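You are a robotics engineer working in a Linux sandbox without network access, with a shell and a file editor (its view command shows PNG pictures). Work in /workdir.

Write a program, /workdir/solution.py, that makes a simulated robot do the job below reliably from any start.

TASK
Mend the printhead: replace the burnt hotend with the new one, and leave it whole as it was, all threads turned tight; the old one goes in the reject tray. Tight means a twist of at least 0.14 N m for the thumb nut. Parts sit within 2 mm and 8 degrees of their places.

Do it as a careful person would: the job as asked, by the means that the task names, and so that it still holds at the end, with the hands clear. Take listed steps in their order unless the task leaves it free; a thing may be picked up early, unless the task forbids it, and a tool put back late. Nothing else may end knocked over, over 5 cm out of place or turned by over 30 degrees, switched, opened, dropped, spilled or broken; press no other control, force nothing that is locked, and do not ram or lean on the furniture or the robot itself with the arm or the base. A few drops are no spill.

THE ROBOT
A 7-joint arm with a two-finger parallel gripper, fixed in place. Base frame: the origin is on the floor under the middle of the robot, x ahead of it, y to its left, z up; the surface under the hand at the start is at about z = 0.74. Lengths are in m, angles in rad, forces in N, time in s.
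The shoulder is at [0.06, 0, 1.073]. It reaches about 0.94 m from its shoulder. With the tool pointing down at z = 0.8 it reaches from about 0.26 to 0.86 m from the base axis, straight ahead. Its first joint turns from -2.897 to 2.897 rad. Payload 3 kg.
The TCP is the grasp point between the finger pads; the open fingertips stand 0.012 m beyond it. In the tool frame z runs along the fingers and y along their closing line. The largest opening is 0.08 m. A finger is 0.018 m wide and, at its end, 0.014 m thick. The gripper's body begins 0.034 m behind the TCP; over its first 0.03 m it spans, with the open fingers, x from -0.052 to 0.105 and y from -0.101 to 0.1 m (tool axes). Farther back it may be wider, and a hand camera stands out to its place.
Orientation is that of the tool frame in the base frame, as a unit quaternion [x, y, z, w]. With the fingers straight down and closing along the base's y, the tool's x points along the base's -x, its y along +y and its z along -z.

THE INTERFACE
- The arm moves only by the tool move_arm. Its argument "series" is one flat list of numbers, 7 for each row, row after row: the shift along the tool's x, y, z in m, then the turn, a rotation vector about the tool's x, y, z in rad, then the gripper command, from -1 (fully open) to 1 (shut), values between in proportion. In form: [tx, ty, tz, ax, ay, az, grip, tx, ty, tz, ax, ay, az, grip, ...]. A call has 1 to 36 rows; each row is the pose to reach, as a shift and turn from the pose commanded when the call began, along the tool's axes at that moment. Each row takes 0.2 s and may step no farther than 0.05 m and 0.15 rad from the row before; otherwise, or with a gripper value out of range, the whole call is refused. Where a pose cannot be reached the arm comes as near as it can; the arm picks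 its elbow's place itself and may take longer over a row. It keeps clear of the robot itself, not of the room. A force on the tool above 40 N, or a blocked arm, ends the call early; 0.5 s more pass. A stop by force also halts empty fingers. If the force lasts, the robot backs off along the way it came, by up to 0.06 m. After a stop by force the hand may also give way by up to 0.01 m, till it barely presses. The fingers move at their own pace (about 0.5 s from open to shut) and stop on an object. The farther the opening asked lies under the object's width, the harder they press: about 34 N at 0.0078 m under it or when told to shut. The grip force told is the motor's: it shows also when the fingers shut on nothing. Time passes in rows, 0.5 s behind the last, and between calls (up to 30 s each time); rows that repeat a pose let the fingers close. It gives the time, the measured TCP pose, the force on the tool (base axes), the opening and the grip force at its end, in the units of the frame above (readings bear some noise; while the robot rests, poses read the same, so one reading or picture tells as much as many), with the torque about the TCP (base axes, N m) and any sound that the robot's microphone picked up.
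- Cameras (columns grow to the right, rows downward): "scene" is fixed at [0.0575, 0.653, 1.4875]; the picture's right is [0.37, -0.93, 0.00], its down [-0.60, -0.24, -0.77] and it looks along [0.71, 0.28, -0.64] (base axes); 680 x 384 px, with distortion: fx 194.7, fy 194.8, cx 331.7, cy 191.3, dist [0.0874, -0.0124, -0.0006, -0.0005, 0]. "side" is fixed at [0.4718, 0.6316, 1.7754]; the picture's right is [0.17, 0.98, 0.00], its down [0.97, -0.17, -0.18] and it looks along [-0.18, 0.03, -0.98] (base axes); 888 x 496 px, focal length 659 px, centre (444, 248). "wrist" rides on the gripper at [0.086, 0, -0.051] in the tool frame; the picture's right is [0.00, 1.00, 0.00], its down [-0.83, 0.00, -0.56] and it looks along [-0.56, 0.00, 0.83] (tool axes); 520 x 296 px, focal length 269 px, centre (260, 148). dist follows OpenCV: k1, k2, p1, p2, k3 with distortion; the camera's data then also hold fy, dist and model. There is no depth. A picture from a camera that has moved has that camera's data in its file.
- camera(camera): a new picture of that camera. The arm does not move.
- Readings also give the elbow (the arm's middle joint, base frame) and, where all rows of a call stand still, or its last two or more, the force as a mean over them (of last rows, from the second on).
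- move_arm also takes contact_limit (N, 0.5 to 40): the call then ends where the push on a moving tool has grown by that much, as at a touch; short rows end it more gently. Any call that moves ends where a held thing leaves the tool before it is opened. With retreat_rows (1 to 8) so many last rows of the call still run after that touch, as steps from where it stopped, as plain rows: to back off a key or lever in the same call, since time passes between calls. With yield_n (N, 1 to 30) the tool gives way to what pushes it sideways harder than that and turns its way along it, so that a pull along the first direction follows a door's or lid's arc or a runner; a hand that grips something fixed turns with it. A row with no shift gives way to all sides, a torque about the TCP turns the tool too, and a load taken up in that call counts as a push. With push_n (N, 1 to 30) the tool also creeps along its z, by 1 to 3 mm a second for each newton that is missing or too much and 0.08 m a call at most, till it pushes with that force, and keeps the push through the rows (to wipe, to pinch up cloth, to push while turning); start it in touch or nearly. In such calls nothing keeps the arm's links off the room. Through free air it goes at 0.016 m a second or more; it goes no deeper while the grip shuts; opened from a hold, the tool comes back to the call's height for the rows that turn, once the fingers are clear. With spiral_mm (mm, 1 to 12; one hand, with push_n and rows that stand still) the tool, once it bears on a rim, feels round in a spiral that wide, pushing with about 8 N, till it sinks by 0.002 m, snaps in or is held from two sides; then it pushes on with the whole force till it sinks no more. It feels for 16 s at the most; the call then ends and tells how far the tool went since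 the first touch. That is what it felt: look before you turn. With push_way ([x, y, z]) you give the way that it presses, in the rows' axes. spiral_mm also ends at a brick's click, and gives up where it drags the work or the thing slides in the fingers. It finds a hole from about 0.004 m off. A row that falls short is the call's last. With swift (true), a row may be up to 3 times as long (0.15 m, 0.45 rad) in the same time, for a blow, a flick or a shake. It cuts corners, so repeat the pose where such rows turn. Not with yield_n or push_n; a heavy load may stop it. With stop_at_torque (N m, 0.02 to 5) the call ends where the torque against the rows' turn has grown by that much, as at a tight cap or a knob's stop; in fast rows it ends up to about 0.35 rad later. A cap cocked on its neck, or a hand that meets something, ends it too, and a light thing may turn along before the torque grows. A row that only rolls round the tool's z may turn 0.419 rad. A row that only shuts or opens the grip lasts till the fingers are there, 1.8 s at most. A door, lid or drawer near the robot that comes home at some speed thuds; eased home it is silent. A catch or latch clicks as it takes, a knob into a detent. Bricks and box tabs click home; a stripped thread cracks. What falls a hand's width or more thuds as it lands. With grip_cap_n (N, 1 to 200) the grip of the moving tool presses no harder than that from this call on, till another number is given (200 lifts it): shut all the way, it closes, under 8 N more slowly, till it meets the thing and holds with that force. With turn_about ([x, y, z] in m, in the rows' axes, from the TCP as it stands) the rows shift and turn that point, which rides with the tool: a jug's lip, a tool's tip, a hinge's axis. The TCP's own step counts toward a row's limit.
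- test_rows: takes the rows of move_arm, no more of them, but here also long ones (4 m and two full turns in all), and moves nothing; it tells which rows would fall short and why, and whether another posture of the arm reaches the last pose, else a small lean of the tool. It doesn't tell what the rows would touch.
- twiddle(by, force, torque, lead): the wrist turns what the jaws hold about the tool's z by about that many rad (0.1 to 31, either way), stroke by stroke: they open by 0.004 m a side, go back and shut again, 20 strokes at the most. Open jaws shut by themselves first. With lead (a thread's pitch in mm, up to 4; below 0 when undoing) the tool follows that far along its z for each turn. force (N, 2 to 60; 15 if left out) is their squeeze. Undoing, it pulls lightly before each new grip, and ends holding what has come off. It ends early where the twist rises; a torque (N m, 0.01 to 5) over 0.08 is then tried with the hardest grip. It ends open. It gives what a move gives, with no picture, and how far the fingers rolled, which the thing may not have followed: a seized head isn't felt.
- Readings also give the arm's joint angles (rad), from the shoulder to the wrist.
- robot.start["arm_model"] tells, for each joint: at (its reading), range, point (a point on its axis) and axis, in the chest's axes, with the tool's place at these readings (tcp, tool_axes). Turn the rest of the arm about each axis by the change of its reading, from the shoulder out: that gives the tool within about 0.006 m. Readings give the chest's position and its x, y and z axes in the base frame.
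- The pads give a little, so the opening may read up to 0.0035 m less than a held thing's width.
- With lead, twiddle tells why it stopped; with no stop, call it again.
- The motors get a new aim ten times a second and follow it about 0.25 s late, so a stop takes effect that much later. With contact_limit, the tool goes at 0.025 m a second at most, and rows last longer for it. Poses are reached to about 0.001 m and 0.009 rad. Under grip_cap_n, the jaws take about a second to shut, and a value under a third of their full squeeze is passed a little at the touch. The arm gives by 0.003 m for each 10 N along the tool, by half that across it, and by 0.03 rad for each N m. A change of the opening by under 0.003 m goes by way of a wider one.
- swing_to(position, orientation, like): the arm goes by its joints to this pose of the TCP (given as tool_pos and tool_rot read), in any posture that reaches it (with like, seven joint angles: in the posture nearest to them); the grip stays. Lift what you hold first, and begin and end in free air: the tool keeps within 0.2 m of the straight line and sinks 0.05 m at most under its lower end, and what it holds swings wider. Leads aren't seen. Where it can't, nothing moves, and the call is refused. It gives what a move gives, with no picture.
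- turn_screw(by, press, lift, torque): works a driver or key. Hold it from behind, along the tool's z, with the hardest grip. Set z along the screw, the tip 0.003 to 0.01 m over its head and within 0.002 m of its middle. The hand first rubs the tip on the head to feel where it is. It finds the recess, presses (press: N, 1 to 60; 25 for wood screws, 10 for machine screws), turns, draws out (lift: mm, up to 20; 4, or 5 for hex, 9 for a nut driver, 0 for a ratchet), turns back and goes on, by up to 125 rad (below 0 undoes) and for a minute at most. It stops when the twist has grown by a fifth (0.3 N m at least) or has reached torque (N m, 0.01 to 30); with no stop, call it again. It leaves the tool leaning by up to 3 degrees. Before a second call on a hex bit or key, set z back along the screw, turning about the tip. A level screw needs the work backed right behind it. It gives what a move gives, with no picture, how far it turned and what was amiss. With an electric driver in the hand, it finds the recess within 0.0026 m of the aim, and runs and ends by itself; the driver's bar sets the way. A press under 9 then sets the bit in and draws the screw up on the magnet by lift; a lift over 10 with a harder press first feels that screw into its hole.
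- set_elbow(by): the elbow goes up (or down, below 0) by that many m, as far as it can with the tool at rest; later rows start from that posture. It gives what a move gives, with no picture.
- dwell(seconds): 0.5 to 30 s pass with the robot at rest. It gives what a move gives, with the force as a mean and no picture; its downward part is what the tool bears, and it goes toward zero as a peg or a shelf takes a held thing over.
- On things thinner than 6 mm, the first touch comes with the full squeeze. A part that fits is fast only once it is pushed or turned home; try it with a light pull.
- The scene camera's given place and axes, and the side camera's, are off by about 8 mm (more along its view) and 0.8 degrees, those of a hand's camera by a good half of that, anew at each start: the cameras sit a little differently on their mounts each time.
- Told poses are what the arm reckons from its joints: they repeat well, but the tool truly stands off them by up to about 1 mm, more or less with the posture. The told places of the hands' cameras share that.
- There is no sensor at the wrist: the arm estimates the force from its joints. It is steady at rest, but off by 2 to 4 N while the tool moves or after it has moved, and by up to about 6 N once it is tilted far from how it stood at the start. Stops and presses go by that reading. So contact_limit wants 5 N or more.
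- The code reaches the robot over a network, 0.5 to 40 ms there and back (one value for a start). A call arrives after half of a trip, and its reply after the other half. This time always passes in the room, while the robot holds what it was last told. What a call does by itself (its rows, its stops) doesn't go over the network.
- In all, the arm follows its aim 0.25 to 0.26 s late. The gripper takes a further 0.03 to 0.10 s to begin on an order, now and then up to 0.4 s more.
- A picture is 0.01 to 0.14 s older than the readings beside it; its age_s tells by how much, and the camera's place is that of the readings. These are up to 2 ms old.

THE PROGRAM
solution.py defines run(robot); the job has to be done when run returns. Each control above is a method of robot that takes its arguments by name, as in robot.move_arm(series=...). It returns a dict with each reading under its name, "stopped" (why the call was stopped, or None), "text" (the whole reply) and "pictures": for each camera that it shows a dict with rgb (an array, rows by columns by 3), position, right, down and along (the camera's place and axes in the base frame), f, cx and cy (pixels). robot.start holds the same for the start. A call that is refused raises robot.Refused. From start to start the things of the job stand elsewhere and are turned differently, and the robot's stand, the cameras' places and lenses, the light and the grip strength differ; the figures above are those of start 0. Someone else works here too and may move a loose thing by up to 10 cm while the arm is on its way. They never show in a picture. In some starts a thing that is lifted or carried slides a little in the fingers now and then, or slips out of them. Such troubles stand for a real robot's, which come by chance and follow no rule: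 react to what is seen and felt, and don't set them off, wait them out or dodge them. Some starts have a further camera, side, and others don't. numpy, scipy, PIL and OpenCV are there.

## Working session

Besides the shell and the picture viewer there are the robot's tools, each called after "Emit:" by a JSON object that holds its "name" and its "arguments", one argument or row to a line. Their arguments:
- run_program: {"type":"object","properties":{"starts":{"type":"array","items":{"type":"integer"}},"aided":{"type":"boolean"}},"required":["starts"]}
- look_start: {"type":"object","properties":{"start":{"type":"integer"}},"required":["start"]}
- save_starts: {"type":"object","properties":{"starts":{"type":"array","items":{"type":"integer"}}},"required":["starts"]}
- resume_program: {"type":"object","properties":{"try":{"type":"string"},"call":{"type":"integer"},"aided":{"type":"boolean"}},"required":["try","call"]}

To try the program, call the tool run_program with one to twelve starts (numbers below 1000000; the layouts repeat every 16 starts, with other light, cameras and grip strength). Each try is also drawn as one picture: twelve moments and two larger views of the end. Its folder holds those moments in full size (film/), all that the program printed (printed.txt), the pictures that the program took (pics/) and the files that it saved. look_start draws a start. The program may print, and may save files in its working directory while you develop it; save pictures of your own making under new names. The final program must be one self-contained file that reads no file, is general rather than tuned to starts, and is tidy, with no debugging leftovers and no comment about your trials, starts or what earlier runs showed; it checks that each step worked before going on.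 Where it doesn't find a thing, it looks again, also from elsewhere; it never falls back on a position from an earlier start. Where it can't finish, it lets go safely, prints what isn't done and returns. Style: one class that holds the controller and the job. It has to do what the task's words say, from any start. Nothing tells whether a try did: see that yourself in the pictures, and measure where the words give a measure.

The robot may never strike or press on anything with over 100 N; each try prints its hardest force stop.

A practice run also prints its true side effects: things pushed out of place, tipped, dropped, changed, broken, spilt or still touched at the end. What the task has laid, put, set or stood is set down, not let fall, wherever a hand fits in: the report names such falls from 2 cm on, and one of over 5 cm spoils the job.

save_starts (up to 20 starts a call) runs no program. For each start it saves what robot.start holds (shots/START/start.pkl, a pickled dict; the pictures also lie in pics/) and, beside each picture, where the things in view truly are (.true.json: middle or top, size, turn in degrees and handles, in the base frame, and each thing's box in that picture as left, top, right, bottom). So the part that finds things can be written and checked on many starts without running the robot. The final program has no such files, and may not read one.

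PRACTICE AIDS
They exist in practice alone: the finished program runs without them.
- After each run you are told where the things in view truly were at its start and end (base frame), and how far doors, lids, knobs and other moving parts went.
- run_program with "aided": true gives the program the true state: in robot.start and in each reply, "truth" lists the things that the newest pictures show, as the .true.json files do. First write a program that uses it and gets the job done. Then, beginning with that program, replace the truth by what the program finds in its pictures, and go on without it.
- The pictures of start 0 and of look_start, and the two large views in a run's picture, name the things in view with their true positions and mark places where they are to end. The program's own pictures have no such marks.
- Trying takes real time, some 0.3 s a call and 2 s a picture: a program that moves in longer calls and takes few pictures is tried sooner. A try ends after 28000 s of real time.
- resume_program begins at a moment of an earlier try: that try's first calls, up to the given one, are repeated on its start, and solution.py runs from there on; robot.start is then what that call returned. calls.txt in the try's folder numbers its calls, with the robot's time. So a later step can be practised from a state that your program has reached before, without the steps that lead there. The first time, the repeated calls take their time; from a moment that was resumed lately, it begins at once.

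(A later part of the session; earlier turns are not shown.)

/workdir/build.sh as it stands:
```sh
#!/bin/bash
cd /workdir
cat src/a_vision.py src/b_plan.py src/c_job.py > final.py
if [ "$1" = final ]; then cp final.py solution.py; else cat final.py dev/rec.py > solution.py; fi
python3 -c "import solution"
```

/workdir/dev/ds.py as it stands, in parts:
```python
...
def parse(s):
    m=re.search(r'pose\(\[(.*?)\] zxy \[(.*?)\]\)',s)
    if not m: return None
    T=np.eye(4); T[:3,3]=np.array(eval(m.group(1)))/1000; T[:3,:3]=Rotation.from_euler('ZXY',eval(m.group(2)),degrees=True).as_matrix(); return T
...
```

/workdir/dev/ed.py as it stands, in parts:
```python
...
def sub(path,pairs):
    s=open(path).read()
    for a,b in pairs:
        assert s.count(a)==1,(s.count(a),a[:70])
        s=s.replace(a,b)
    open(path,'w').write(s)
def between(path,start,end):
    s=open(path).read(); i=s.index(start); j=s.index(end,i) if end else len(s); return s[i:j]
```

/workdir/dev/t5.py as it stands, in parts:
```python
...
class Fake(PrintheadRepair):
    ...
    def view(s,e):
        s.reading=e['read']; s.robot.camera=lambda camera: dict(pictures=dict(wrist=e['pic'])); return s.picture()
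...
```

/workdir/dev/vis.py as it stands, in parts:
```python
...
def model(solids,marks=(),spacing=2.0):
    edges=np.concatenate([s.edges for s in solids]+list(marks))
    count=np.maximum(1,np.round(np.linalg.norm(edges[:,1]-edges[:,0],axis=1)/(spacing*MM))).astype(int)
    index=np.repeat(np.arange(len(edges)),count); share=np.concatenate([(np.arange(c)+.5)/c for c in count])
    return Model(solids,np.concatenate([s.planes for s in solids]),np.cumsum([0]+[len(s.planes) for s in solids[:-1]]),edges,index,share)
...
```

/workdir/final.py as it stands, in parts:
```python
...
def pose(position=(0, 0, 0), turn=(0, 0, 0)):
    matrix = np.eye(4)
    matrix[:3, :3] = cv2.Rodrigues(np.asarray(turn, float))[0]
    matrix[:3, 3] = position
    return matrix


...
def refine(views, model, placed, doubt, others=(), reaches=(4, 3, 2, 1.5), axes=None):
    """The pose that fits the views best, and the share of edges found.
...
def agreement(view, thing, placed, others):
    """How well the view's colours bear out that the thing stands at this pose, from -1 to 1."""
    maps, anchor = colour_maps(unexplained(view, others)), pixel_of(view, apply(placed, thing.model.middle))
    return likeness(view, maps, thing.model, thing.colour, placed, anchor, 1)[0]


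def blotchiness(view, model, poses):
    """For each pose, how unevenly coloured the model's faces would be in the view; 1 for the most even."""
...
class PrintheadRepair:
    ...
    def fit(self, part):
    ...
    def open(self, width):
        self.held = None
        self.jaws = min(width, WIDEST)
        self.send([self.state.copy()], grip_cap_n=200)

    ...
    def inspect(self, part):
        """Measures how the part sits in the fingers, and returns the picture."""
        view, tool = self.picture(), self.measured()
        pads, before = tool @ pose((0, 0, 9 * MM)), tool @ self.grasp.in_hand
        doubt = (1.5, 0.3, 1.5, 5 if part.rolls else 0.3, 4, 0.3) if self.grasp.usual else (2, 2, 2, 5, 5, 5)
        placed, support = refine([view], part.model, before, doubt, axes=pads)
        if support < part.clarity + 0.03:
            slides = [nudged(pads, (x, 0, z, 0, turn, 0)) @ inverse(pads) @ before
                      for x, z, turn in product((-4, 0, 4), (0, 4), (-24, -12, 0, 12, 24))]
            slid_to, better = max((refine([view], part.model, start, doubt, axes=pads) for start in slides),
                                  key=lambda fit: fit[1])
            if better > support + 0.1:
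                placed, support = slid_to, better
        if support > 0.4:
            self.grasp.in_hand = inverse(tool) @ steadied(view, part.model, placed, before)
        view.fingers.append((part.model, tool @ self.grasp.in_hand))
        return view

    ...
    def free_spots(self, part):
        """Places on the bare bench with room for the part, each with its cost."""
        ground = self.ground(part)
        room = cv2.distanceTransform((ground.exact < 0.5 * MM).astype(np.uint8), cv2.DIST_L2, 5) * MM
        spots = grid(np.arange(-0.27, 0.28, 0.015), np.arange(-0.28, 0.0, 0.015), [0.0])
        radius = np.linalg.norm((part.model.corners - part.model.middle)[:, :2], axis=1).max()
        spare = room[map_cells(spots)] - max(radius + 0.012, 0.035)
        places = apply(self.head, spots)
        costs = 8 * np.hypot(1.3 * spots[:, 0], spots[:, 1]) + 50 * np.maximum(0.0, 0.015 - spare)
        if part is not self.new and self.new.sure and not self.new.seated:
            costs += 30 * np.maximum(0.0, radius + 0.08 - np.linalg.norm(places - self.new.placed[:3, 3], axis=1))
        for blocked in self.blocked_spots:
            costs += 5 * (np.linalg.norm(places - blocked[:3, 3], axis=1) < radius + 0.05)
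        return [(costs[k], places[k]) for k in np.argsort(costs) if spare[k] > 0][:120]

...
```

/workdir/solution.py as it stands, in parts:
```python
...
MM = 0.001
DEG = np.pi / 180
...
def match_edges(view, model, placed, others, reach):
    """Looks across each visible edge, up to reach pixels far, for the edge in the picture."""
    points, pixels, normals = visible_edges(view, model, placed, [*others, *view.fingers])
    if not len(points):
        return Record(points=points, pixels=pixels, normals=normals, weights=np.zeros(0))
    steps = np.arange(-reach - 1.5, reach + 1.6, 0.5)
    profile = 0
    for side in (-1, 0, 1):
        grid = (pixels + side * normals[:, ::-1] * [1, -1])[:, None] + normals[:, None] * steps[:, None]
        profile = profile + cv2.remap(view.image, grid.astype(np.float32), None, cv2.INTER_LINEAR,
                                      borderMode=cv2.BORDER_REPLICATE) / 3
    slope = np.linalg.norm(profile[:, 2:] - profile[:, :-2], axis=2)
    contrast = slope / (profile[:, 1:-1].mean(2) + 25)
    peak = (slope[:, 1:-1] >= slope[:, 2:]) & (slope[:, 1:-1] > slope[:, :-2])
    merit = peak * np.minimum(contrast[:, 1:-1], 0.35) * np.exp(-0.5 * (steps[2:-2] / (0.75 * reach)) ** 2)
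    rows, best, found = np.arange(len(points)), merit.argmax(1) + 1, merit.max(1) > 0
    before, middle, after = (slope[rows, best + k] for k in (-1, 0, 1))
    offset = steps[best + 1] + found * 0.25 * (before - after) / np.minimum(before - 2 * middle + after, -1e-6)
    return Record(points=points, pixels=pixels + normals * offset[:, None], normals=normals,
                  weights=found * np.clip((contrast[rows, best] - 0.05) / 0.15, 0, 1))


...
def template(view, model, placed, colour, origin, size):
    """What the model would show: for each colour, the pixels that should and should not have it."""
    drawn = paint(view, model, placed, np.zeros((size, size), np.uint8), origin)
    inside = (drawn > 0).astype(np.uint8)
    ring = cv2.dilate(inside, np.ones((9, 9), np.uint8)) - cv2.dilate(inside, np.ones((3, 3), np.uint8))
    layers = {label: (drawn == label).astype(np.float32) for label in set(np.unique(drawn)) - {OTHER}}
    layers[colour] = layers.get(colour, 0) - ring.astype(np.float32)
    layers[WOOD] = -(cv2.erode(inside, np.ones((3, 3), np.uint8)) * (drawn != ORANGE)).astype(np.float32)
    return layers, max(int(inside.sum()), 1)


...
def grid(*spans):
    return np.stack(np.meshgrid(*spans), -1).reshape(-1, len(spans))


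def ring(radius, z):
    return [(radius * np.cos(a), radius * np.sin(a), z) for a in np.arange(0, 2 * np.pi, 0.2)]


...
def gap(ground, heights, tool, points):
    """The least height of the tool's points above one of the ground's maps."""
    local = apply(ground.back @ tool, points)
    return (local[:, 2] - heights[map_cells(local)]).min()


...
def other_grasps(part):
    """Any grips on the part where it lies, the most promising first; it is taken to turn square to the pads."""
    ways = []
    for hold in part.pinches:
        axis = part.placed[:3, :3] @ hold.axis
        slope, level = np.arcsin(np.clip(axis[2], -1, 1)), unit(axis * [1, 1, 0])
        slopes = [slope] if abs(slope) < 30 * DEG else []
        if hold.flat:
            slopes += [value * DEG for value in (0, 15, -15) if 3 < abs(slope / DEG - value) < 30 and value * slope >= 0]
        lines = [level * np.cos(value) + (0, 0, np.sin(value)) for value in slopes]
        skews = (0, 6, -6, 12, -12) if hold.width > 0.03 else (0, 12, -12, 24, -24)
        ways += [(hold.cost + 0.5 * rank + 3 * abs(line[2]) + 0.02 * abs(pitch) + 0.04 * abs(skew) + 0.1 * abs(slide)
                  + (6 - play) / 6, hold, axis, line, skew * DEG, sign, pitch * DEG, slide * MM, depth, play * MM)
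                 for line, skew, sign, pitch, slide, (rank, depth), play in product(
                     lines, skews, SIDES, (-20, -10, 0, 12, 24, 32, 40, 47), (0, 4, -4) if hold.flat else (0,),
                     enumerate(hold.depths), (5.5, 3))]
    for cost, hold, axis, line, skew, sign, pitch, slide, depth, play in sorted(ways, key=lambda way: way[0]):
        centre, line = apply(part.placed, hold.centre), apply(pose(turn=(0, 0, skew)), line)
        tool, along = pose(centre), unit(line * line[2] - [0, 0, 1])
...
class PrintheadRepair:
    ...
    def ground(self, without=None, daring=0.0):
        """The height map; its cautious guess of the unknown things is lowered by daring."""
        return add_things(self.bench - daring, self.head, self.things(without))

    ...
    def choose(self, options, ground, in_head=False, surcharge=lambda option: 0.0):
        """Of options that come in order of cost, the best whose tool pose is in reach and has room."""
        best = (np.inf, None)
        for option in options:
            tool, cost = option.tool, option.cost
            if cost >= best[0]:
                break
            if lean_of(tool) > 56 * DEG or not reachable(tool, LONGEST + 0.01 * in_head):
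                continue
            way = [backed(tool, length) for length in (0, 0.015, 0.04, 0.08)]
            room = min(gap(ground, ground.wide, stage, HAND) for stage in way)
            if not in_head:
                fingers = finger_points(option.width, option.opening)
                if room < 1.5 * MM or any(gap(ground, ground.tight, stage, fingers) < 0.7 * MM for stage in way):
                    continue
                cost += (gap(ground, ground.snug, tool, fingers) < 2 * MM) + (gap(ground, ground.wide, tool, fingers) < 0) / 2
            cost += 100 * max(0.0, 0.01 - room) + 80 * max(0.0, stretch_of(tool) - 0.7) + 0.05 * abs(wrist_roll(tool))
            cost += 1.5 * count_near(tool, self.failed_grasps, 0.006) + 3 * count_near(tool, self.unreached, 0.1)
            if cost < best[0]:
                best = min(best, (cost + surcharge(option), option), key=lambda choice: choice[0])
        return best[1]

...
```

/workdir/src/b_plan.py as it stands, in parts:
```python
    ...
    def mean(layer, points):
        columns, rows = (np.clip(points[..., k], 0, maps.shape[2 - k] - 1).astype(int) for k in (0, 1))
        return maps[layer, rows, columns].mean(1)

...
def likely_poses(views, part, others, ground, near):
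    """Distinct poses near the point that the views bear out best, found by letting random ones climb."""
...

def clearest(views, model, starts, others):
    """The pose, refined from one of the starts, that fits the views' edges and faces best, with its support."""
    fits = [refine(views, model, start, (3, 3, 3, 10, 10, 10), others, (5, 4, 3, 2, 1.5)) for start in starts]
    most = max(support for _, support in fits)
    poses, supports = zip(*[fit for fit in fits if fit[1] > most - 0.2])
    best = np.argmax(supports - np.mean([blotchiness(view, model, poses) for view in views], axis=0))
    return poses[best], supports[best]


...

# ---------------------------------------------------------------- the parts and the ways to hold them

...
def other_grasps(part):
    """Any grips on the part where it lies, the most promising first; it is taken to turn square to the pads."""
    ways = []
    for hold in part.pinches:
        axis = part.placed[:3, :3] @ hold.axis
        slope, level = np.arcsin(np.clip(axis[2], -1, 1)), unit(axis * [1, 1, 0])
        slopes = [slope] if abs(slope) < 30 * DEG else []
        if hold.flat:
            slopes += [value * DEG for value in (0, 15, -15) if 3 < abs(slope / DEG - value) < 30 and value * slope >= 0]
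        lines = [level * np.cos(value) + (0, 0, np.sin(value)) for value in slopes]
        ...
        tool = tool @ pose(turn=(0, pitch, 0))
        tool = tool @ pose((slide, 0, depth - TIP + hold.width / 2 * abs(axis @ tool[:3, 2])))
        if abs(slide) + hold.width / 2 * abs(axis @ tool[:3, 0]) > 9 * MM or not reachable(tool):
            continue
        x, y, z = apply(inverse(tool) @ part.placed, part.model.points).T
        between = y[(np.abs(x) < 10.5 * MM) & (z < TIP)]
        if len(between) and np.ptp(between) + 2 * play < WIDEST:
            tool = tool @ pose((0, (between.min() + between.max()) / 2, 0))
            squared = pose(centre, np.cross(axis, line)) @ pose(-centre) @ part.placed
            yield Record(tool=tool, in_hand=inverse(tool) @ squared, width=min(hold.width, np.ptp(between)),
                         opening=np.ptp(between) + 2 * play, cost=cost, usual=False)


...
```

```bash
cd /workdir && cat dev/ed.py && cat > /tmp/e.py <<'EOF'
from dev.ed import *
between(B,'def clearest(','# ---------------------------------------------------------------- the parts and the ways','''def clearest(views, part, starts, others):
    """The pose, refined from one of the starts, that best fits the views' edges, colours and shades; and its support.

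    Small differences in shade count for nothing, and a tie goes to the more upright pose.
    """
    fits = [refine(views, part.model, start, (3, 3, 3, 10, 10, 10), others, (5, 4, 3, 2, 1.5)) for start in starts]
    most = max(support for _, support in fits)
    poses, supports = map(np.array, zip(*[fit for fit in fits if fit[1] > most - 0.2]))
    colours = np.mean([[agreement(view, part, placed, others) for placed in poses] for view in views], axis=0)
    shades = np.mean([blotchiness(view, part.model, poses) for view in views], axis=0)
    best = np.argmax(supports + colours - np.maximum(shades, 1.07) + 0.02 * poses[:, 2, 2])
    return poses[best], supports[best]


def find_pose(views, part, others, ground, near):
    """The part's pose near the point and its support, from a first view and two close ones."""
    placed, _ = clearest(views[-2:], part, likely_poses(views, part, others, ground, near), others)
    middle = part.model.middle
    return clearest(views[-2:], part, [placed @ pose(middle) @ lie @ pose(-middle) for lie in part.lies], others)


''')
sub(B,'''"""Any grips on the part where it lies, the most promising first; it is taken to turn square to the pads."""''',
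 '''"""Any grips on the part where it lies, the most promising first; flat or long sides turn square to the pads."""''')
sub(B,'''squared = pose(centre, np.cross(axis, line)) @ pose(-centre) @ part.placed''','''squared = pose(centre, np.cross(axis, line) * (hold.flat or part.rolls)) @ pose(-centre) @ part.placed''')
sub(C,'if better > support + 0.1:','if better > support + (0.1 if self.grasp.usual else 0.15):')
sub(C,'''        costs = 8 * np.hypot(1.3 * spots[:, 0], spots[:, 1]) + 50 * np.maximum(0.0, 0.015 - spare)
''','''        costs = 8 * np.hypot(1.3 * spots[:, 0], spots[:, 1]) + 50 * np.maximum(0.0, 0.015 - spare)
        if not self.grasp.usual:
            costs += 20 * np.maximum(0.0, 0.05 - spare)
''')
EOF
python3 /tmp/e.py && ./build.sh && grep -n "def clearest" -A3 src/b_plan.py | head; awk 'length>120{print FILENAME":"FNR": "length}' src/*.py
cat > dev/lint.py <<'EOF'
import ast,re,sys
s=open('/workdir/final.py').read(); t=ast.parse(s)
names=[]
for n in ast.walk(t):
    if isinstance(n,(ast.FunctionDef,ast.ClassDef)): names.append(n.name)
    if isinstance(n,(ast.Import,ast.ImportFrom)): names+=[a.asname or a.name for a in n.names]
for n in t.body:
    if isinstance(n,ast.Assign):
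        for x in ast.walk(n.targets[0]):
            if isinstance(x,ast.Name): names.append(x.id)
for n in set(names):
    if len(re.findall(r'\b'+n+r'\b',s))<2: print('unused',n)
tops={n.name for n in t.body if isinstance(n,ast.FunctionDef)}
for f in ast.walk(t):
    if isinstance(f,ast.FunctionDef):
        st={x.id for x in ast.walk(f) if isinstance(x,ast.Name) and isinstance(x.ctx,ast.Store)}|{a.arg for a in f.args.args}
        ld={x.id for x in ast.walk(f) if isinstance(x,ast.Name) and isinstance(x.ctx,ast.Load)}
        if st-ld-{'_','self'}: print(f.name,'unused',st-ld-{'_','self'})
        if st&tops: print(f.name,'shadows',st&tops)
attrs=set(re.findall(r'self\.(\w+) =',s))
for a in attrs:
    if len(re.findall(r'\.'+a+r'\b',s))<2: print('attr',a)
for k,l in enumerate(s.split('\n')):
    if len(l)>120: print('long',k+1,len(l))
EOF
python3 dev/lint.py
```

```text
A,B,C='/workdir/src/a_vision.py','/workdir/src/b_plan.py','/workdir/src/c_job.py'
def sub(path,pairs):
    s=open(path).read()
    for a,b in pairs:
        assert s.count(a)==1,(s.count(a),a[:70])
        s=s.replace(a,b)
    open(path,'w').write(s)
def between(path,start,end):
    s=open(path).read(); i=s.index(start); j=s.index(end,i) if end else len(s); return s[i:j]
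src/b_plan.py:379: 121
src/c_job.py:507: 126
unused __init__
match_edges shadows {'grid'}
template shadows {'ring'}
long 890 121
long 1442 126Traceback (most recent call last):
  File "/tmp/e.py", line 2, in <module>
    between(B,'def clearest(','# ---------------------------------------------------------------- the parts and the ways','''def clearest(views, part, starts, others):
    ~~~~~~~^^^^^^^^^^^^^^^^^^^^^^^^^^^^^^^^^^^^^^^^^^^^^^^^^^^^^^^^^^^^^^^^^^^^^^^^^^^^^^^^^^^^^^^^^^^^^^^^^^^^^^^^^^^^^^^^^^^^^^^^^^^^^^^^^^^^^^^^^^^^^^^^^^^^^^^^^^^^
        """The pose, refined from one of the starts, that best fits the views' edges, colours and shades; and its support.
        ^^^^^^^^^^^^^^^^^^^^^^^^^^^^^^^^^^^^^^^^^^^^^^^^^^^^^^^^^^^^^^^^^^^^^^^^^^^^^^^^^^^^^^^^^^^^^^^^^^^^^^^^^^^^^^^^^^
    ...<18 lines>...
    
    
    ''')
    ^^^^
TypeError: between() takes 3 positional arguments but 4 were given
```

```bash
cd /workdir && cat > /tmp/e.py <<'EOF'
from dev.ed import *
sub(B,[(between(B,'def clearest(','# ---------------------------------------------------------------- the parts and the ways'),'''def clearest(views, part, starts, others):
    """The pose, refined from one of the starts, that best fits the edges, colours and shades seen, and its support.

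    Small differences in shade count for nothing, and a tie goes to the more upright pose.
    """
    fits = [refine(views, part.model, start, (3, 3, 3, 10, 10, 10), others, (5, 4, 3, 2, 1.5)) for start in starts]
    most = max(support for _, support in fits)
    poses, supports = map(np.array, zip(*[fit for fit in fits if fit[1] > most - 0.2]))
    colours = np.mean([[agreement(view, part, placed, others) for placed in poses] for view in views], axis=0)
    shades = np.mean([blotchiness(view, part.model, poses) for view in views], axis=0)
    best = np.argmax(supports + colours - np.maximum(shades, 1.07) + 0.02 * poses[:, 2, 2])
    return poses[best], supports[best]


def find_pose(views, part, others, ground, near):
    """The part's pose near the point and its support, from a first view and two close ones."""
    placed, _ = clearest(views[-2:], part, likely_poses(views, part, others, ground, near), others)
    middle = part.model.middle
    return clearest(views[-2:], part, [placed @ pose(middle) @ lie @ pose(-middle) for lie in part.lies], others)


'''),
('''"""Any grips on the part where it lies, the most promising first; it is taken to turn square to the pads."""''',
 '''"""Any grips on the part where it lies, the most promising first; flat or long sides turn square to the pads."""'''),
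('''squared = pose(centre, np.cross(axis, line)) @ pose(-centre) @ part.placed''','''squared = pose(centre, np.cross(axis, line) * (hold.flat or part.rolls)) @ pose(-centre) @ part.placed'''),
('''            slopes += [value * DEG for value in (0, 15, -15) if 3 < abs(slope / DEG - value) < 30 and value * slope >= 0]
''','''            slopes += [value * DEG for value in (0, 15, -15)
                       if 3 < abs(slope / DEG - value) < 30 and value * slope >= 0]
''')])
sub(C,[('if better > support + 0.1:','if better > support + (0.1 if self.grasp.usual else 0.15):'),
('''        costs = 8 * np.hypot(1.3 * spots[:, 0], spots[:, 1]) + 50 * np.maximum(0.0, 0.015 - spare)
''','''        costs = 8 * np.hypot(1.3 * spots[:, 0], spots[:, 1]) + 50 * np.maximum(0.0, 0.015 - spare)
        if not self.grasp.usual:
            costs += 20 * np.maximum(0.0, 0.05 - spare)
'''),
('''                cost += (gap(ground, ground.snug, tool, fingers) < 2 * MM) + (gap(ground, ground.wide, tool, fingers) < 0) / 2
''','''                cost += 1.0 * (gap(ground, ground.snug, tool, fingers) < 2 * MM)
                cost += 0.5 * (gap(ground, ground.wide, tool, fingers) < 0)
''')])
sub(A,[('''        grid = (pixels + side * normals[:, ::-1] * [1, -1])[:, None] + normals[:, None] * steps[:, None]
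        profile = profile + cv2.remap(view.image, grid.astype(np.float32), None, cv2.INTER_LINEAR,''',
'''        probes = (pixels + side * normals[:, ::-1] * [1, -1])[:, None] + normals[:, None] * steps[:, None]
        profile = profile + cv2.remap(view.image, probes.astype(np.float32), None, cv2.INTER_LINEAR,'''),
('''    ring = cv2.dilate(inside, np.ones((9, 9), np.uint8))''','''    halo = cv2.dilate(inside, np.ones((9, 9), np.uint8))'''),
('''layers.get(colour, 0) - ring.astype(np.float32)''','''layers.get(colour, 0) - halo.astype(np.float32)''')])
EOF
python3 /tmp/e.py && ./build.sh && python3 dev/lint.py; grep -n "_DROP=" solution.py | head -2
```

```text
unused __init__
1847:_DROP=None
```

Emit:
{"name": "run_program", "arguments": {
  "starts": [112,113,114,115,116,117,118,119,121,122,125,127]
}}

```text
start 112: the program ran to its end; ended at 1100 s after 696 calls; force stops 0; side effects: none; picture: runs/027_start112/film.png
truly, at the start (base frame, m): new hotend middle [0.261, 0.703, 0.751], turned 60.0 degrees; hotend clamp middle [0.42, 0.646, 0.783], turned -45.0 degrees; cooling fan middle [0.4, 0.627, 0.792], turned -45.0 degrees; slatted cowl middle [0.405, 0.631, 0.791], turned -45.0 degrees; thumb nut middle [0.397, 0.673, 0.8], turned -45.0 degrees; thumb nut middle [0.414, 0.591, 0.8], turned -45.0 degrees; head tray top [0.531, 0.504, 0.744], turned -148.0 degrees; planet gear middle [0.605, 0.414, 0.747], turned -11.0 degrees; reject tray middle [0.531, 0.504, 0.752], turned -148.0 degrees; planet gear middle [0.668, 0.371, 0.747], turned -28.0 degrees; planet gear middle [0.711, 0.308, 0.747], turned -45.0 degrees; ring gear middle [0.76, 0.456, 0.747], turned -45.0 degrees
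truly, at the end (base frame, m): new hotend middle [0.405, 0.631, 0.776], turned -45.0 degrees; hotend clamp middle [0.42, 0.646, 0.783], turned -45.0 degrees; cooling fan middle [0.4, 0.627, 0.792], turned -45.0 degrees; slatted cowl middle [0.405, 0.632, 0.791], turned -45.0 degrees; thumb nut middle [0.397, 0.673, 0.8], turned 147.0 degrees; thumb nut middle [0.414, 0.591, 0.8], turned 146.0 degrees; burnt hotend middle [0.532, 0.504, 0.755], turned 14.0 degrees; head tray top [0.531, 0.504, 0.744], turned -148.0 degrees; reject tray middle [0.531, 0.504, 0.752], turned -148.0 degrees; planet gear middle [0.605, 0.414, 0.747], turned -11.0 degrees; planet gear middle [0.668, 0.371, 0.747], turned -28.0 degrees; ring gear middle [0.76, 0.456, 0.747], turned -45.0 degrees; planet gear middle [0.711, 0.308, 0.747], turned -45.0 degrees; hotend rest middle [0.3, 0.76, 0.752], turned -34.0 degrees; printhead leaflet middle [0.516, 0.88, 0.873], turned -59.0 degrees; post cap middle [0.873, 0.414, 0.747], turned -45.0 degrees
Trying to fit the rear thumb nut: the fingers missed the rear thumb nut
The printhead is mended.

start 113: the program ran to its end; ended at 1004 s after 634 calls; force stops 0; side effects: none; picture: runs/027_start113/film.png
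truly, at the start (base frame, m): new hotend middle [0.187, 0.521, 0.751], turned -39.0 degrees; hotend clamp middle [0.385, 0.54, 0.783], turned -45.0 degrees; cooling fan middle [0.365, 0.521, 0.792], turned -45.0 degrees; slatted cowl middle [0.37, 0.525, 0.791], turned -45.0 degrees; thumb nut middle [0.361, 0.566, 0.8], turned -45.0 degrees; thumb nut middle [0.378, 0.484, 0.8], turned -45.0 degrees; head tray top [0.499, 0.503, 0.744], turned -114.0 degrees; hotend rest middle [0.243, 0.446, 0.752], turned -63.0 degrees
truly, at the end (base frame, m): new hotend middle [0.37, 0.525, 0.776], turned 135.0 degrees; hotend clamp middle [0.385, 0.54, 0.783], turned -45.0 degrees; cooling fan middle [0.365, 0.521, 0.792], turned -45.0 degrees; slatted cowl middle [0.37, 0.526, 0.791], turned -45.0 degrees; thumb nut middle [0.361, 0.566, 0.8], turned 169.0 degrees; thumb nut middle [0.378, 0.484, 0.8], turned 141.0 degrees; burnt hotend middle [0.498, 0.505, 0.755], turned -74.0 degrees; head tray top [0.499, 0.503, 0.744], turned -114.0 degrees; reject tray middle [0.499, 0.503, 0.752], turned -114.0 degrees; planet gear middle [0.569, 0.308, 0.747], turned -11.0 degrees; printhead leaflet middle [0.639, 0.718, 0.873], turned -33.0 degrees; hotend rest middle [0.243, 0.446, 0.752], turned -63.0 degrees; planet gear middle [0.633, 0.265, 0.747], turned -28.0 degrees; ring gear middle [0.725, 0.35, 0.747], turned -45.0 degrees; planet gear middle [0.675, 0.202, 0.747], turned -45.0 degrees; post cap middle [0.838, 0.308, 0.747], turned -45.0 degrees
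The printhead is mended.

start 114: the program ran to its end; ended at 1001 s after 623 calls; force stops 0; side effects: none; picture: runs/027_start114/film.png
truly, at the start (base frame, m): new hotend middle [0.447, 0.765, 0.751], turned 11.0 degrees; hotend clamp middle [0.491, 0.646, 0.783], turned -45.0 degrees; cooling fan middle [0.471, 0.626, 0.792], turned -45.0 degrees; slatted cowl middle [0.476, 0.631, 0.791], turned -45.0 degrees; thumb nut middle [0.467, 0.672, 0.8], turned -45.0 degrees; thumb nut middle [0.484, 0.59, 0.8], turned -45.0 degrees; head tray top [0.606, 0.529, 0.744], turned -143.0 degrees; levelling knob middle [-0.129, 0.525, 0.747], turned 45.0 degrees; levelling knob middle [-0.069, 0.585, 0.747], turned 45.0 degrees; levelling knob middle [-0.185, 0.581, 0.747], turned 45.0 degrees; levelling knob middle [-0.125, 0.641, 0.747], turned 45.0 degrees; rail wheel middle [-0.218, 0.656, 0.745], turned 45.0 degrees; rail wheel middle [-0.179, 0.695, 0.745], turned 45.0 degrees; rail wheel middle [-0.257, 0.617, 0.745], turned 45.0 degrees; rail wheel middle [-0.14, 0.734, 0.745], turned 45.0 degrees
truly, at the end (base frame, m): new hotend middle [0.475, 0.631, 0.776], turned -45.0 degrees; hotend clamp middle [0.491, 0.646, 0.783], turned -45.0 degrees; cooling fan middle [0.471, 0.627, 0.792], turned -45.0 degrees; slatted cowl middle [0.476, 0.632, 0.791], turned -45.0 degrees; thumb nut middle [0.467, 0.672, 0.8], turned 150.0 degrees; thumb nut middle [0.484, 0.59, 0.8], turned 155.0 degrees; burnt hotend middle [0.607, 0.534, 0.755], turned -105.0 degrees; head tray top [0.606, 0.529, 0.744], turned -143.0 degrees; reject tray middle [0.606, 0.529, 0.752], turned -143.0 degrees; planet gear middle [0.675, 0.414, 0.747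], turned -11.0 degrees; planet gear middle [0.739, 0.371, 0.747], turned -28.0 degrees; ring gear middle [0.831, 0.456, 0.747], turned -45.0 degrees; planet gear middle [0.781, 0.307, 0.747], turned -45.0 degrees; printhead leaflet middle [0.779, 0.821, 0.873], turned -59.0 degrees; hotend rest middle [0.388, 0.756, 0.752], turned -82.0 degrees; post cap middle [0.944, 0.414, 0.747], turned -45.0 degrees
The printhead is mended.

start 115: the program ran to its end; ended at 1035 s after 628 calls; force stops 0; side effects: none; picture: runs/027_start115/film.png
truly, at the start (base frame, m): new hotend middle [0.342, 0.773, 0.751], turned 175.0 degrees; hotend clamp middle [0.526, 0.611, 0.783], turned -45.0 degrees; cooling fan middle [0.506, 0.591, 0.792], turned -45.0 degrees; slatted cowl middle [0.511, 0.596, 0.791], turned -45.0 degrees; thumb nut middle [0.503, 0.637, 0.8], turned -45.0 degrees; thumb nut middle [0.52, 0.555, 0.8], turned -45.0 degrees; head tray top [0.516, 0.413, 0.744], turned -49.0 degrees; reject tray middle [0.516, 0.413, 0.752], turned -49.0 degrees
truly, at the end (base frame, m): new hotend middle [0.511, 0.596, 0.776], turned 135.0 degrees; hotend clamp middle [0.526, 0.611, 0.783], turned -45.0 degrees; cooling fan middle [0.507, 0.591, 0.792], turned -45.0 degrees; slatted cowl middle [0.511, 0.597, 0.791], turned -45.0 degrees; thumb nut middle [0.503, 0.637, 0.8], turned 154.0 degrees; thumb nut middle [0.52, 0.555, 0.8], turned 153.0 degrees; burnt hotend middle [0.517, 0.413, 0.755], turned -45.0 degrees; head tray top [0.516, 0.413, 0.744], turned -49.0 degrees; reject tray middle [0.516, 0.413, 0.752], turned -49.0 degrees; planet gear middle [0.711, 0.378, 0.747], turned -11.0 degrees; planet gear middle [0.774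, 0.336, 0.747], turned -28.0 degrees; planet gear middle [0.817, 0.272, 0.747], turned -45.0 degrees; hotend rest middle [0.45, 0.756, 0.752], turned -55.0 degrees; ring gear middle [0.866, 0.421, 0.747], turned -45.0 degrees
The printhead is mended.

start 116: the program ran to its end; ended at 1066 s after 663 calls; force stops 0; side effects: none; picture: runs/027_start116/film.png
truly, at the start (base frame, m): new hotend middle [0.366, 0.689, 0.752], turned -55.0 degrees; hotend clamp middle [0.455, 0.682, 0.783], turned -45.0 degrees; cooling fan middle [0.435, 0.662, 0.792], turned -45.0 degrees; slatted cowl middle [0.44, 0.667, 0.791], turned -45.0 degrees; thumb nut middle [0.432, 0.708, 0.8], turned -45.0 degrees; thumb nut middle [0.449, 0.626, 0.8], turned -45.0 degrees; head tray top [0.51, 0.538, 0.744], turned -67.0 degrees
truly, at the end (base frame, m): new hotend middle [0.44, 0.667, 0.776], turned -45.0 degrees; hotend clamp middle [0.456, 0.682, 0.783], turned -45.0 degrees; cooling fan middle [0.435, 0.662, 0.792], turned -45.0 degrees; slatted cowl middle [0.441, 0.667, 0.791], turned -45.0 degrees; thumb nut middle [0.432, 0.708, 0.8], turned -69.0 degrees; thumb nut middle [0.449, 0.626, 0.8], turned 145.0 degrees; burnt hotend middle [0.51, 0.534, 0.755], turned -105.0 degrees; head tray top [0.511, 0.538, 0.744], turned -67.0 degrees; reject tray middle [0.511, 0.538, 0.752], turned -67.0 degrees; planet gear middle [0.64, 0.449, 0.747], turned -11.0 degrees; planet gear middle [0.704, 0.407, 0.747], turned -28.0 degrees; ring gear middle [0.795, 0.492, 0.747], turned -45.0 degrees; planet gear middle [0.746, 0.343, 0.747], turned -45.0 degrees; printhead leaflet middle [0.652, 0.845, 0.873], turned -37.0 degrees; hotend rest middle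 [0.315, 0.781, 0.752], turned -45.0 degrees
The printhead is mended.

start 117: the program ran to its end; ended at 1246 s after 737 calls; force stops 0; side effects: none; picture: runs/027_start117/film.png
truly, at the start (base frame, m): new hotend middle [0.874, 0.33, 0.751], turned -149.0 degrees; hotend clamp middle [0.804, 0.16, 0.783], turned -90.0 degrees; cooling fan middle [0.776, 0.16, 0.792], turned -90.0 degrees; slatted cowl middle [0.783, 0.16, 0.791], turned -90.0 degrees; thumb nut middle [0.806, 0.195, 0.8], turned -90.0 degrees; thumb nut middle [0.76, 0.125, 0.8], turned -90.0 degrees; head tray top [0.727, 0.032, 0.744], turned -102.0 degrees
truly, at the end (base frame, m): new hotend middle [0.783, 0.16, 0.776], turned -90.0 degrees; hotend clamp middle [0.804, 0.16, 0.783], turned -90.0 degrees; cooling fan middle [0.776, 0.16, 0.792], turned -90.0 degrees; slatted cowl middle [0.784, 0.16, 0.791], turned -90.0 degrees; thumb nut middle [0.806, 0.195, 0.8], turned 95.0 degrees; thumb nut middle [0.76, 0.125, 0.8], turned 99.0 degrees; burnt hotend middle [0.728, 0.031, 0.755], turned -60.0 degrees; head tray top [0.727, 0.032, 0.744], turned -102.0 degrees; reject tray middle [0.727, 0.032, 0.752], turned -102.0 degrees; planet gear middle [0.77, -0.135, 0.747], turned -56.0 degrees; planet gear middle [0.785, -0.21, 0.747], turned -73.0 degrees; hotend rest middle [0.775, 0.33, 0.752], turned -90.0 degrees; ring gear middle [0.91, -0.215, 0.747], turned -90.0 degrees; planet gear middle [0.77, -0.285, 0.747], turned -90.0 degrees; printhead leaflet middle [1.106, 0.126, 0.873], turned -71.0 degrees
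Trying to take off the fan: the fan slipped out of the fingers
Trying to fit the new hotend: the fingers missed the new hotend
Trying to fit the new hotend: the new hotend slipped out of the fingers
The printhead is mended.

start 118: the program ran to its end; ended at 971 s after 610 calls; force stops 0; side effects: none; picture: runs/027_start118/film.png
truly, at the start (base frame, m): new hotend middle [0.627, 0.149, 0.751], turned 176.0 degrees; hotend clamp middle [0.754, 0.01, 0.783], turned -90.0 degrees; cooling fan middle [0.726, 0.01, 0.792], turned -90.0 degrees; slatted cowl middle [0.733, 0.01, 0.791], turned -90.0 degrees; thumb nut middle [0.756, 0.045, 0.8], turned -90.0 degrees; thumb nut middle [0.71, -0.025, 0.8], turned -90.0 degrees; head tray top [0.602, -0.005, 0.744], turned -46.0 degrees; levelling knob middle [0.315, 0.362, 0.747], turned 0.0 degrees; levelling knob middle [0.315, 0.442, 0.747], turned 0.0 degrees; rail wheel middle [0.37, 0.518, 0.745], turned 0.0 degrees; levelling knob middle [0.23, 0.362, 0.747], turned 0.0 degrees; levelling knob middle [0.23, 0.442, 0.747], turned 0.0 degrees
truly, at the end (base frame, m): new hotend middle [0.732, 0.01, 0.776], turned -90.0 degrees; hotend clamp middle [0.754, 0.01, 0.783], turned -90.0 degrees; cooling fan middle [0.726, 0.01, 0.792], turned -90.0 degrees; slatted cowl middle [0.734, 0.01, 0.791], turned -90.0 degrees; thumb nut middle [0.756, 0.045, 0.8], turned 106.0 degrees; thumb nut middle [0.71, -0.025, 0.8], turned 109.0 degrees; burnt hotend middle [0.601, -0.004, 0.755], turned -90.0 degrees; head tray top [0.603, -0.005, 0.744], turned -46.0 degrees; reject tray middle [0.603, -0.005, 0.752], turned -46.0 degrees; hotend rest middle [0.725, 0.18, 0.752], turned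 -90.0 degrees; printhead leaflet middle [0.925, 0.045, 0.873], turned -84.0 degrees; planet gear middle [0.72, -0.285, 0.747], turned -56.0 degrees; planet gear middle [0.735, -0.36, 0.747], turned -73.0 degrees
The printhead is mended.

start 119: the program ran to its end; ended at 956 s after 594 calls; force stops 0; side effects: none; picture: runs/027_start119/film.png
truly, at the start (base frame, m): new hotend middle [0.619, 0.045, 0.751], turned 120.0 degrees; hotend clamp middle [0.754, 0.01, 0.783], turned -90.0 degrees; cooling fan middle [0.726, 0.01, 0.792], turned -90.0 degrees; slatted cowl middle [0.733, 0.01, 0.791], turned -90.0 degrees; thumb nut middle [0.756, 0.045, 0.8], turned -90.0 degrees; thumb nut middle [0.71, -0.025, 0.8], turned -90.0 degrees; head tray top [0.667, -0.138, 0.744], turned -21.0 degrees; levelling knob middle [0.315, 0.362, 0.747], turned 0.0 degrees; levelling knob middle [0.23, 0.362, 0.747], turned 0.0 degrees
truly, at the end (base frame, m): new hotend middle [0.733, 0.01, 0.776], turned -90.0 degrees; hotend clamp middle [0.754, 0.01, 0.783], turned -90.0 degrees; cooling fan middle [0.726, 0.01, 0.792], turned -90.0 degrees; slatted cowl middle [0.734, 0.01, 0.791], turned -90.0 degrees; thumb nut middle [0.756, 0.045, 0.8], turned 111.0 degrees; thumb nut middle [0.71, -0.025, 0.8], turned 121.0 degrees; burnt hotend middle [0.668, -0.137, 0.755], turned -60.0 degrees; head tray top [0.667, -0.138, 0.744], turned -21.0 degrees; reject tray middle [0.667, -0.138, 0.752], turned -21.0 degrees; planet gear middle [0.72, -0.285, 0.747], turned -56.0 degrees; planet gear middle [0.735, -0.36, 0.747], turned -73.0 degrees; planet gear middle [0.72, -0.435, 0.747], turned -90.0 degrees; ring gear middle [0.86, -0.365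, 0.747], turned -90.0 degrees; hotend rest middle [0.725, 0.18, 0.752], turned -90.0 degrees
The printhead is mended.

start 121: the program ran to its end; ended at 1196 s after 713 calls; force stops 0; side effects: none; picture: runs/027_start121/film.png
truly, at the start (base frame, m): new hotend middle [0.347, 0.53, 0.751], turned -3.0 degrees; hotend clamp middle [0.42, 0.646, 0.783], turned -45.0 degrees; cooling fan middle [0.4, 0.627, 0.792], turned -45.0 degrees; slatted cowl middle [0.405, 0.631, 0.791], turned -45.0 degrees; thumb nut middle [0.397, 0.673, 0.8], turned -45.0 degrees; thumb nut middle [0.414, 0.591, 0.8], turned -45.0 degrees; head tray top [0.549, 0.551, 0.744], turned -75.0 degrees; levelling knob middle [-0.139, 0.585, 0.747], turned 45.0 degrees
truly, at the end (base frame, m): new hotend middle [0.404, 0.632, 0.776], turned -45.0 degrees; hotend clamp middle [0.42, 0.647, 0.783], turned -45.0 degrees; cooling fan middle [0.4, 0.627, 0.792], turned -45.0 degrees; slatted cowl middle [0.405, 0.632, 0.791], turned -45.0 degrees; thumb nut middle [0.397, 0.673, 0.8], turned 154.0 degrees; thumb nut middle [0.414, 0.591, 0.8], turned 89.0 degrees; burnt hotend middle [0.55, 0.549, 0.755], turned -45.0 degrees; head tray top [0.549, 0.551, 0.744], turned -75.0 degrees; reject tray middle [0.549, 0.551, 0.752], turned -75.0 degrees; planet gear middle [0.605, 0.414, 0.747], turned -11.0 degrees; planet gear middle [0.668, 0.371, 0.747], turned -28.0 degrees; ring gear middle [0.76, 0.456, 0.747], turned -45.0 degrees; planet gear middle [0.711, 0.308, 0.747], turned -45.0 degrees; printhead leaflet middle [0.61, 0.892, 0.873], turned -35.0 degrees; hotend rest middle [0.279, 0.746, 0.752], turned -45.0 degrees; post cap middle [0.873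, 0.414, 0.747], turned -45.0 degrees
Trying to take off the rear thumb nut: the rear thumb nut slipped out of the fingers
Trying to fit the front thumb nut: the front thumb nut slipped out of the fingers
The printhead is mended.

start 122: the program ran to its end; ended at 1214 s after 749 calls; force stops 0; side effects: none; picture: runs/027_start122/film.png
truly, at the start (base frame, m): new hotend middle [0.331, 0.591, 0.761], turned -10.0 degrees; hotend clamp middle [0.526, 0.611, 0.783], turned -45.0 degrees; cooling fan middle [0.506, 0.591, 0.792], turned -45.0 degrees; slatted cowl middle [0.511, 0.596, 0.791], turned -45.0 degrees; thumb nut middle [0.503, 0.637, 0.8], turned -45.0 degrees; thumb nut middle [0.52, 0.555, 0.8], turned -45.0 degrees; head tray top [0.599, 0.464, 0.744], turned -53.0 degrees
truly, at the end (base frame, m): new hotend middle [0.511, 0.596, 0.776], turned -45.0 degrees; hotend clamp middle [0.526, 0.611, 0.783], turned -45.0 degrees; cooling fan middle [0.507, 0.591, 0.792], turned -45.0 degrees; slatted cowl middle [0.512, 0.596, 0.791], turned -45.0 degrees; thumb nut middle [0.503, 0.637, 0.8], turned 143.0 degrees; thumb nut middle [0.52, 0.555, 0.8], turned 146.0 degrees; burnt hotend middle [0.602, 0.463, 0.755], turned -45.0 degrees; head tray top [0.599, 0.464, 0.744], turned -53.0 degrees; reject tray middle [0.599, 0.464, 0.752], turned -53.0 degrees; planet gear middle [0.711, 0.378, 0.747], turned -11.0 degrees; planet gear middle [0.774, 0.336, 0.747], turned -28.0 degrees; ring gear middle [0.866, 0.421, 0.747], turned -45.0 degrees; planet gear middle [0.817, 0.272, 0.747], turned -45.0 degrees; hotend rest middle [0.335, 0.606, 0.752], turned -12.0 degrees; printhead leaflet middle [0.859, 0.773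, 0.873], turned -39.0 degrees
Trying to fit the cowl: the cowl does not go into its place
Trying to fit the cowl: the cowl does not go into its place
The printhead is mended.

start 125: the program ran to its end; ended at 930 s after 590 calls; force stops 0; side effects: none; picture: runs/027_start125/film.png
truly, at the start (base frame, m): new hotend middle [0.259, 0.507, 0.762], turned 139.0 degrees; hotend clamp middle [0.455, 0.54, 0.783], turned -45.0 degrees; cooling fan middle [0.435, 0.521, 0.792], turned -45.0 degrees; slatted cowl middle [0.44, 0.525, 0.791], turned -45.0 degrees; thumb nut middle [0.432, 0.566, 0.8], turned -45.0 degrees; thumb nut middle [0.449, 0.484, 0.8], turned -45.0 degrees; head tray top [0.567, 0.494, 0.744], turned -35.0 degrees
truly, at the end (base frame, m): new hotend middle [0.44, 0.525, 0.776], turned -45.0 degrees; hotend clamp middle [0.455, 0.541, 0.783], turned -45.0 degrees; cooling fan middle [0.436, 0.521, 0.792], turned -45.0 degrees; slatted cowl middle [0.441, 0.526, 0.791], turned -45.0 degrees; thumb nut middle [0.432, 0.566, 0.8], turned 146.0 degrees; thumb nut middle [0.449, 0.484, 0.8], turned 148.0 degrees; burnt hotend middle [0.568, 0.492, 0.755], turned -45.0 degrees; head tray top [0.567, 0.495, 0.744], turned -35.0 degrees; reject tray middle [0.567, 0.495, 0.752], turned -35.0 degrees; printhead leaflet middle [0.617, 0.702, 0.873], turned -46.0 degrees; planet gear middle [0.64, 0.308, 0.747], turned -11.0 degrees; planet gear middle [0.704, 0.265, 0.747], turned -28.0 degrees; ring gear middle [0.795, 0.35, 0.747], turned -45.0 degrees; hotend rest middle [0.285, 0.564, 0.752], turned -83.0 degrees; planet gear middle [0.746, 0.202, 0.747], turned -45.0 degrees; post cap middle [0.909, 0.308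, 0.747], turned -45.0 degrees
The printhead is mended.

start 127: the program ran to its end; ended at 988 s after 612 calls; force stops 0; side effects: none; picture: runs/027_start127/film.png
truly, at the start (base frame, m): new hotend middle [0.437, 0.668, 0.751], turned -123.0 degrees; hotend clamp middle [0.526, 0.611, 0.783], turned -45.0 degrees; cooling fan middle [0.506, 0.591, 0.792], turned -45.0 degrees; slatted cowl middle [0.511, 0.596, 0.791], turned -45.0 degrees; thumb nut middle [0.503, 0.637, 0.8], turned -45.0 degrees; thumb nut middle [0.52, 0.555, 0.8], turned -45.0 degrees; burnt hotend middle [0.511, 0.596, 0.776], turned -45.0 degrees; head tray top [0.631, 0.469, 0.744], turned -149.0 degrees; reject tray middle [0.631, 0.469, 0.752], turned -149.0 degrees
truly, at the end (base frame, m): new hotend middle [0.511, 0.596, 0.776], turned -45.0 degrees; hotend clamp middle [0.526, 0.611, 0.783], turned -45.0 degrees; cooling fan middle [0.506, 0.592, 0.792], turned -45.0 degrees; slatted cowl middle [0.512, 0.596, 0.791], turned -45.0 degrees; thumb nut middle [0.503, 0.637, 0.8], turned 154.0 degrees; thumb nut middle [0.52, 0.555, 0.8], turned 157.0 degrees; burnt hotend middle [0.636, 0.469, 0.755], turned -15.0 degrees; head tray top [0.631, 0.469, 0.744], turned -149.0 degrees; reject tray middle [0.631, 0.469, 0.752], turned -149.0 degrees; planet gear middle [0.711, 0.378, 0.747], turned -11.0 degrees; planet gear middle [0.774, 0.336, 0.747], turned -28.0 degrees; ring gear middle [0.866, 0.421, 0.747], turned -45.0 degrees; planet gear middle [0.817, 0.272, 0.747], turned -45.0 degrees; printhead leaflet middle [0.763, 0.802, 0.873], turned -48.0 degrees; hotend rest middle [0.433, 0.75, 0.752], turned -17.0 degrees; gearbox base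 middle [0.955, 0.233, 0.763], turned -45.0 degrees
The printhead is mended.
```

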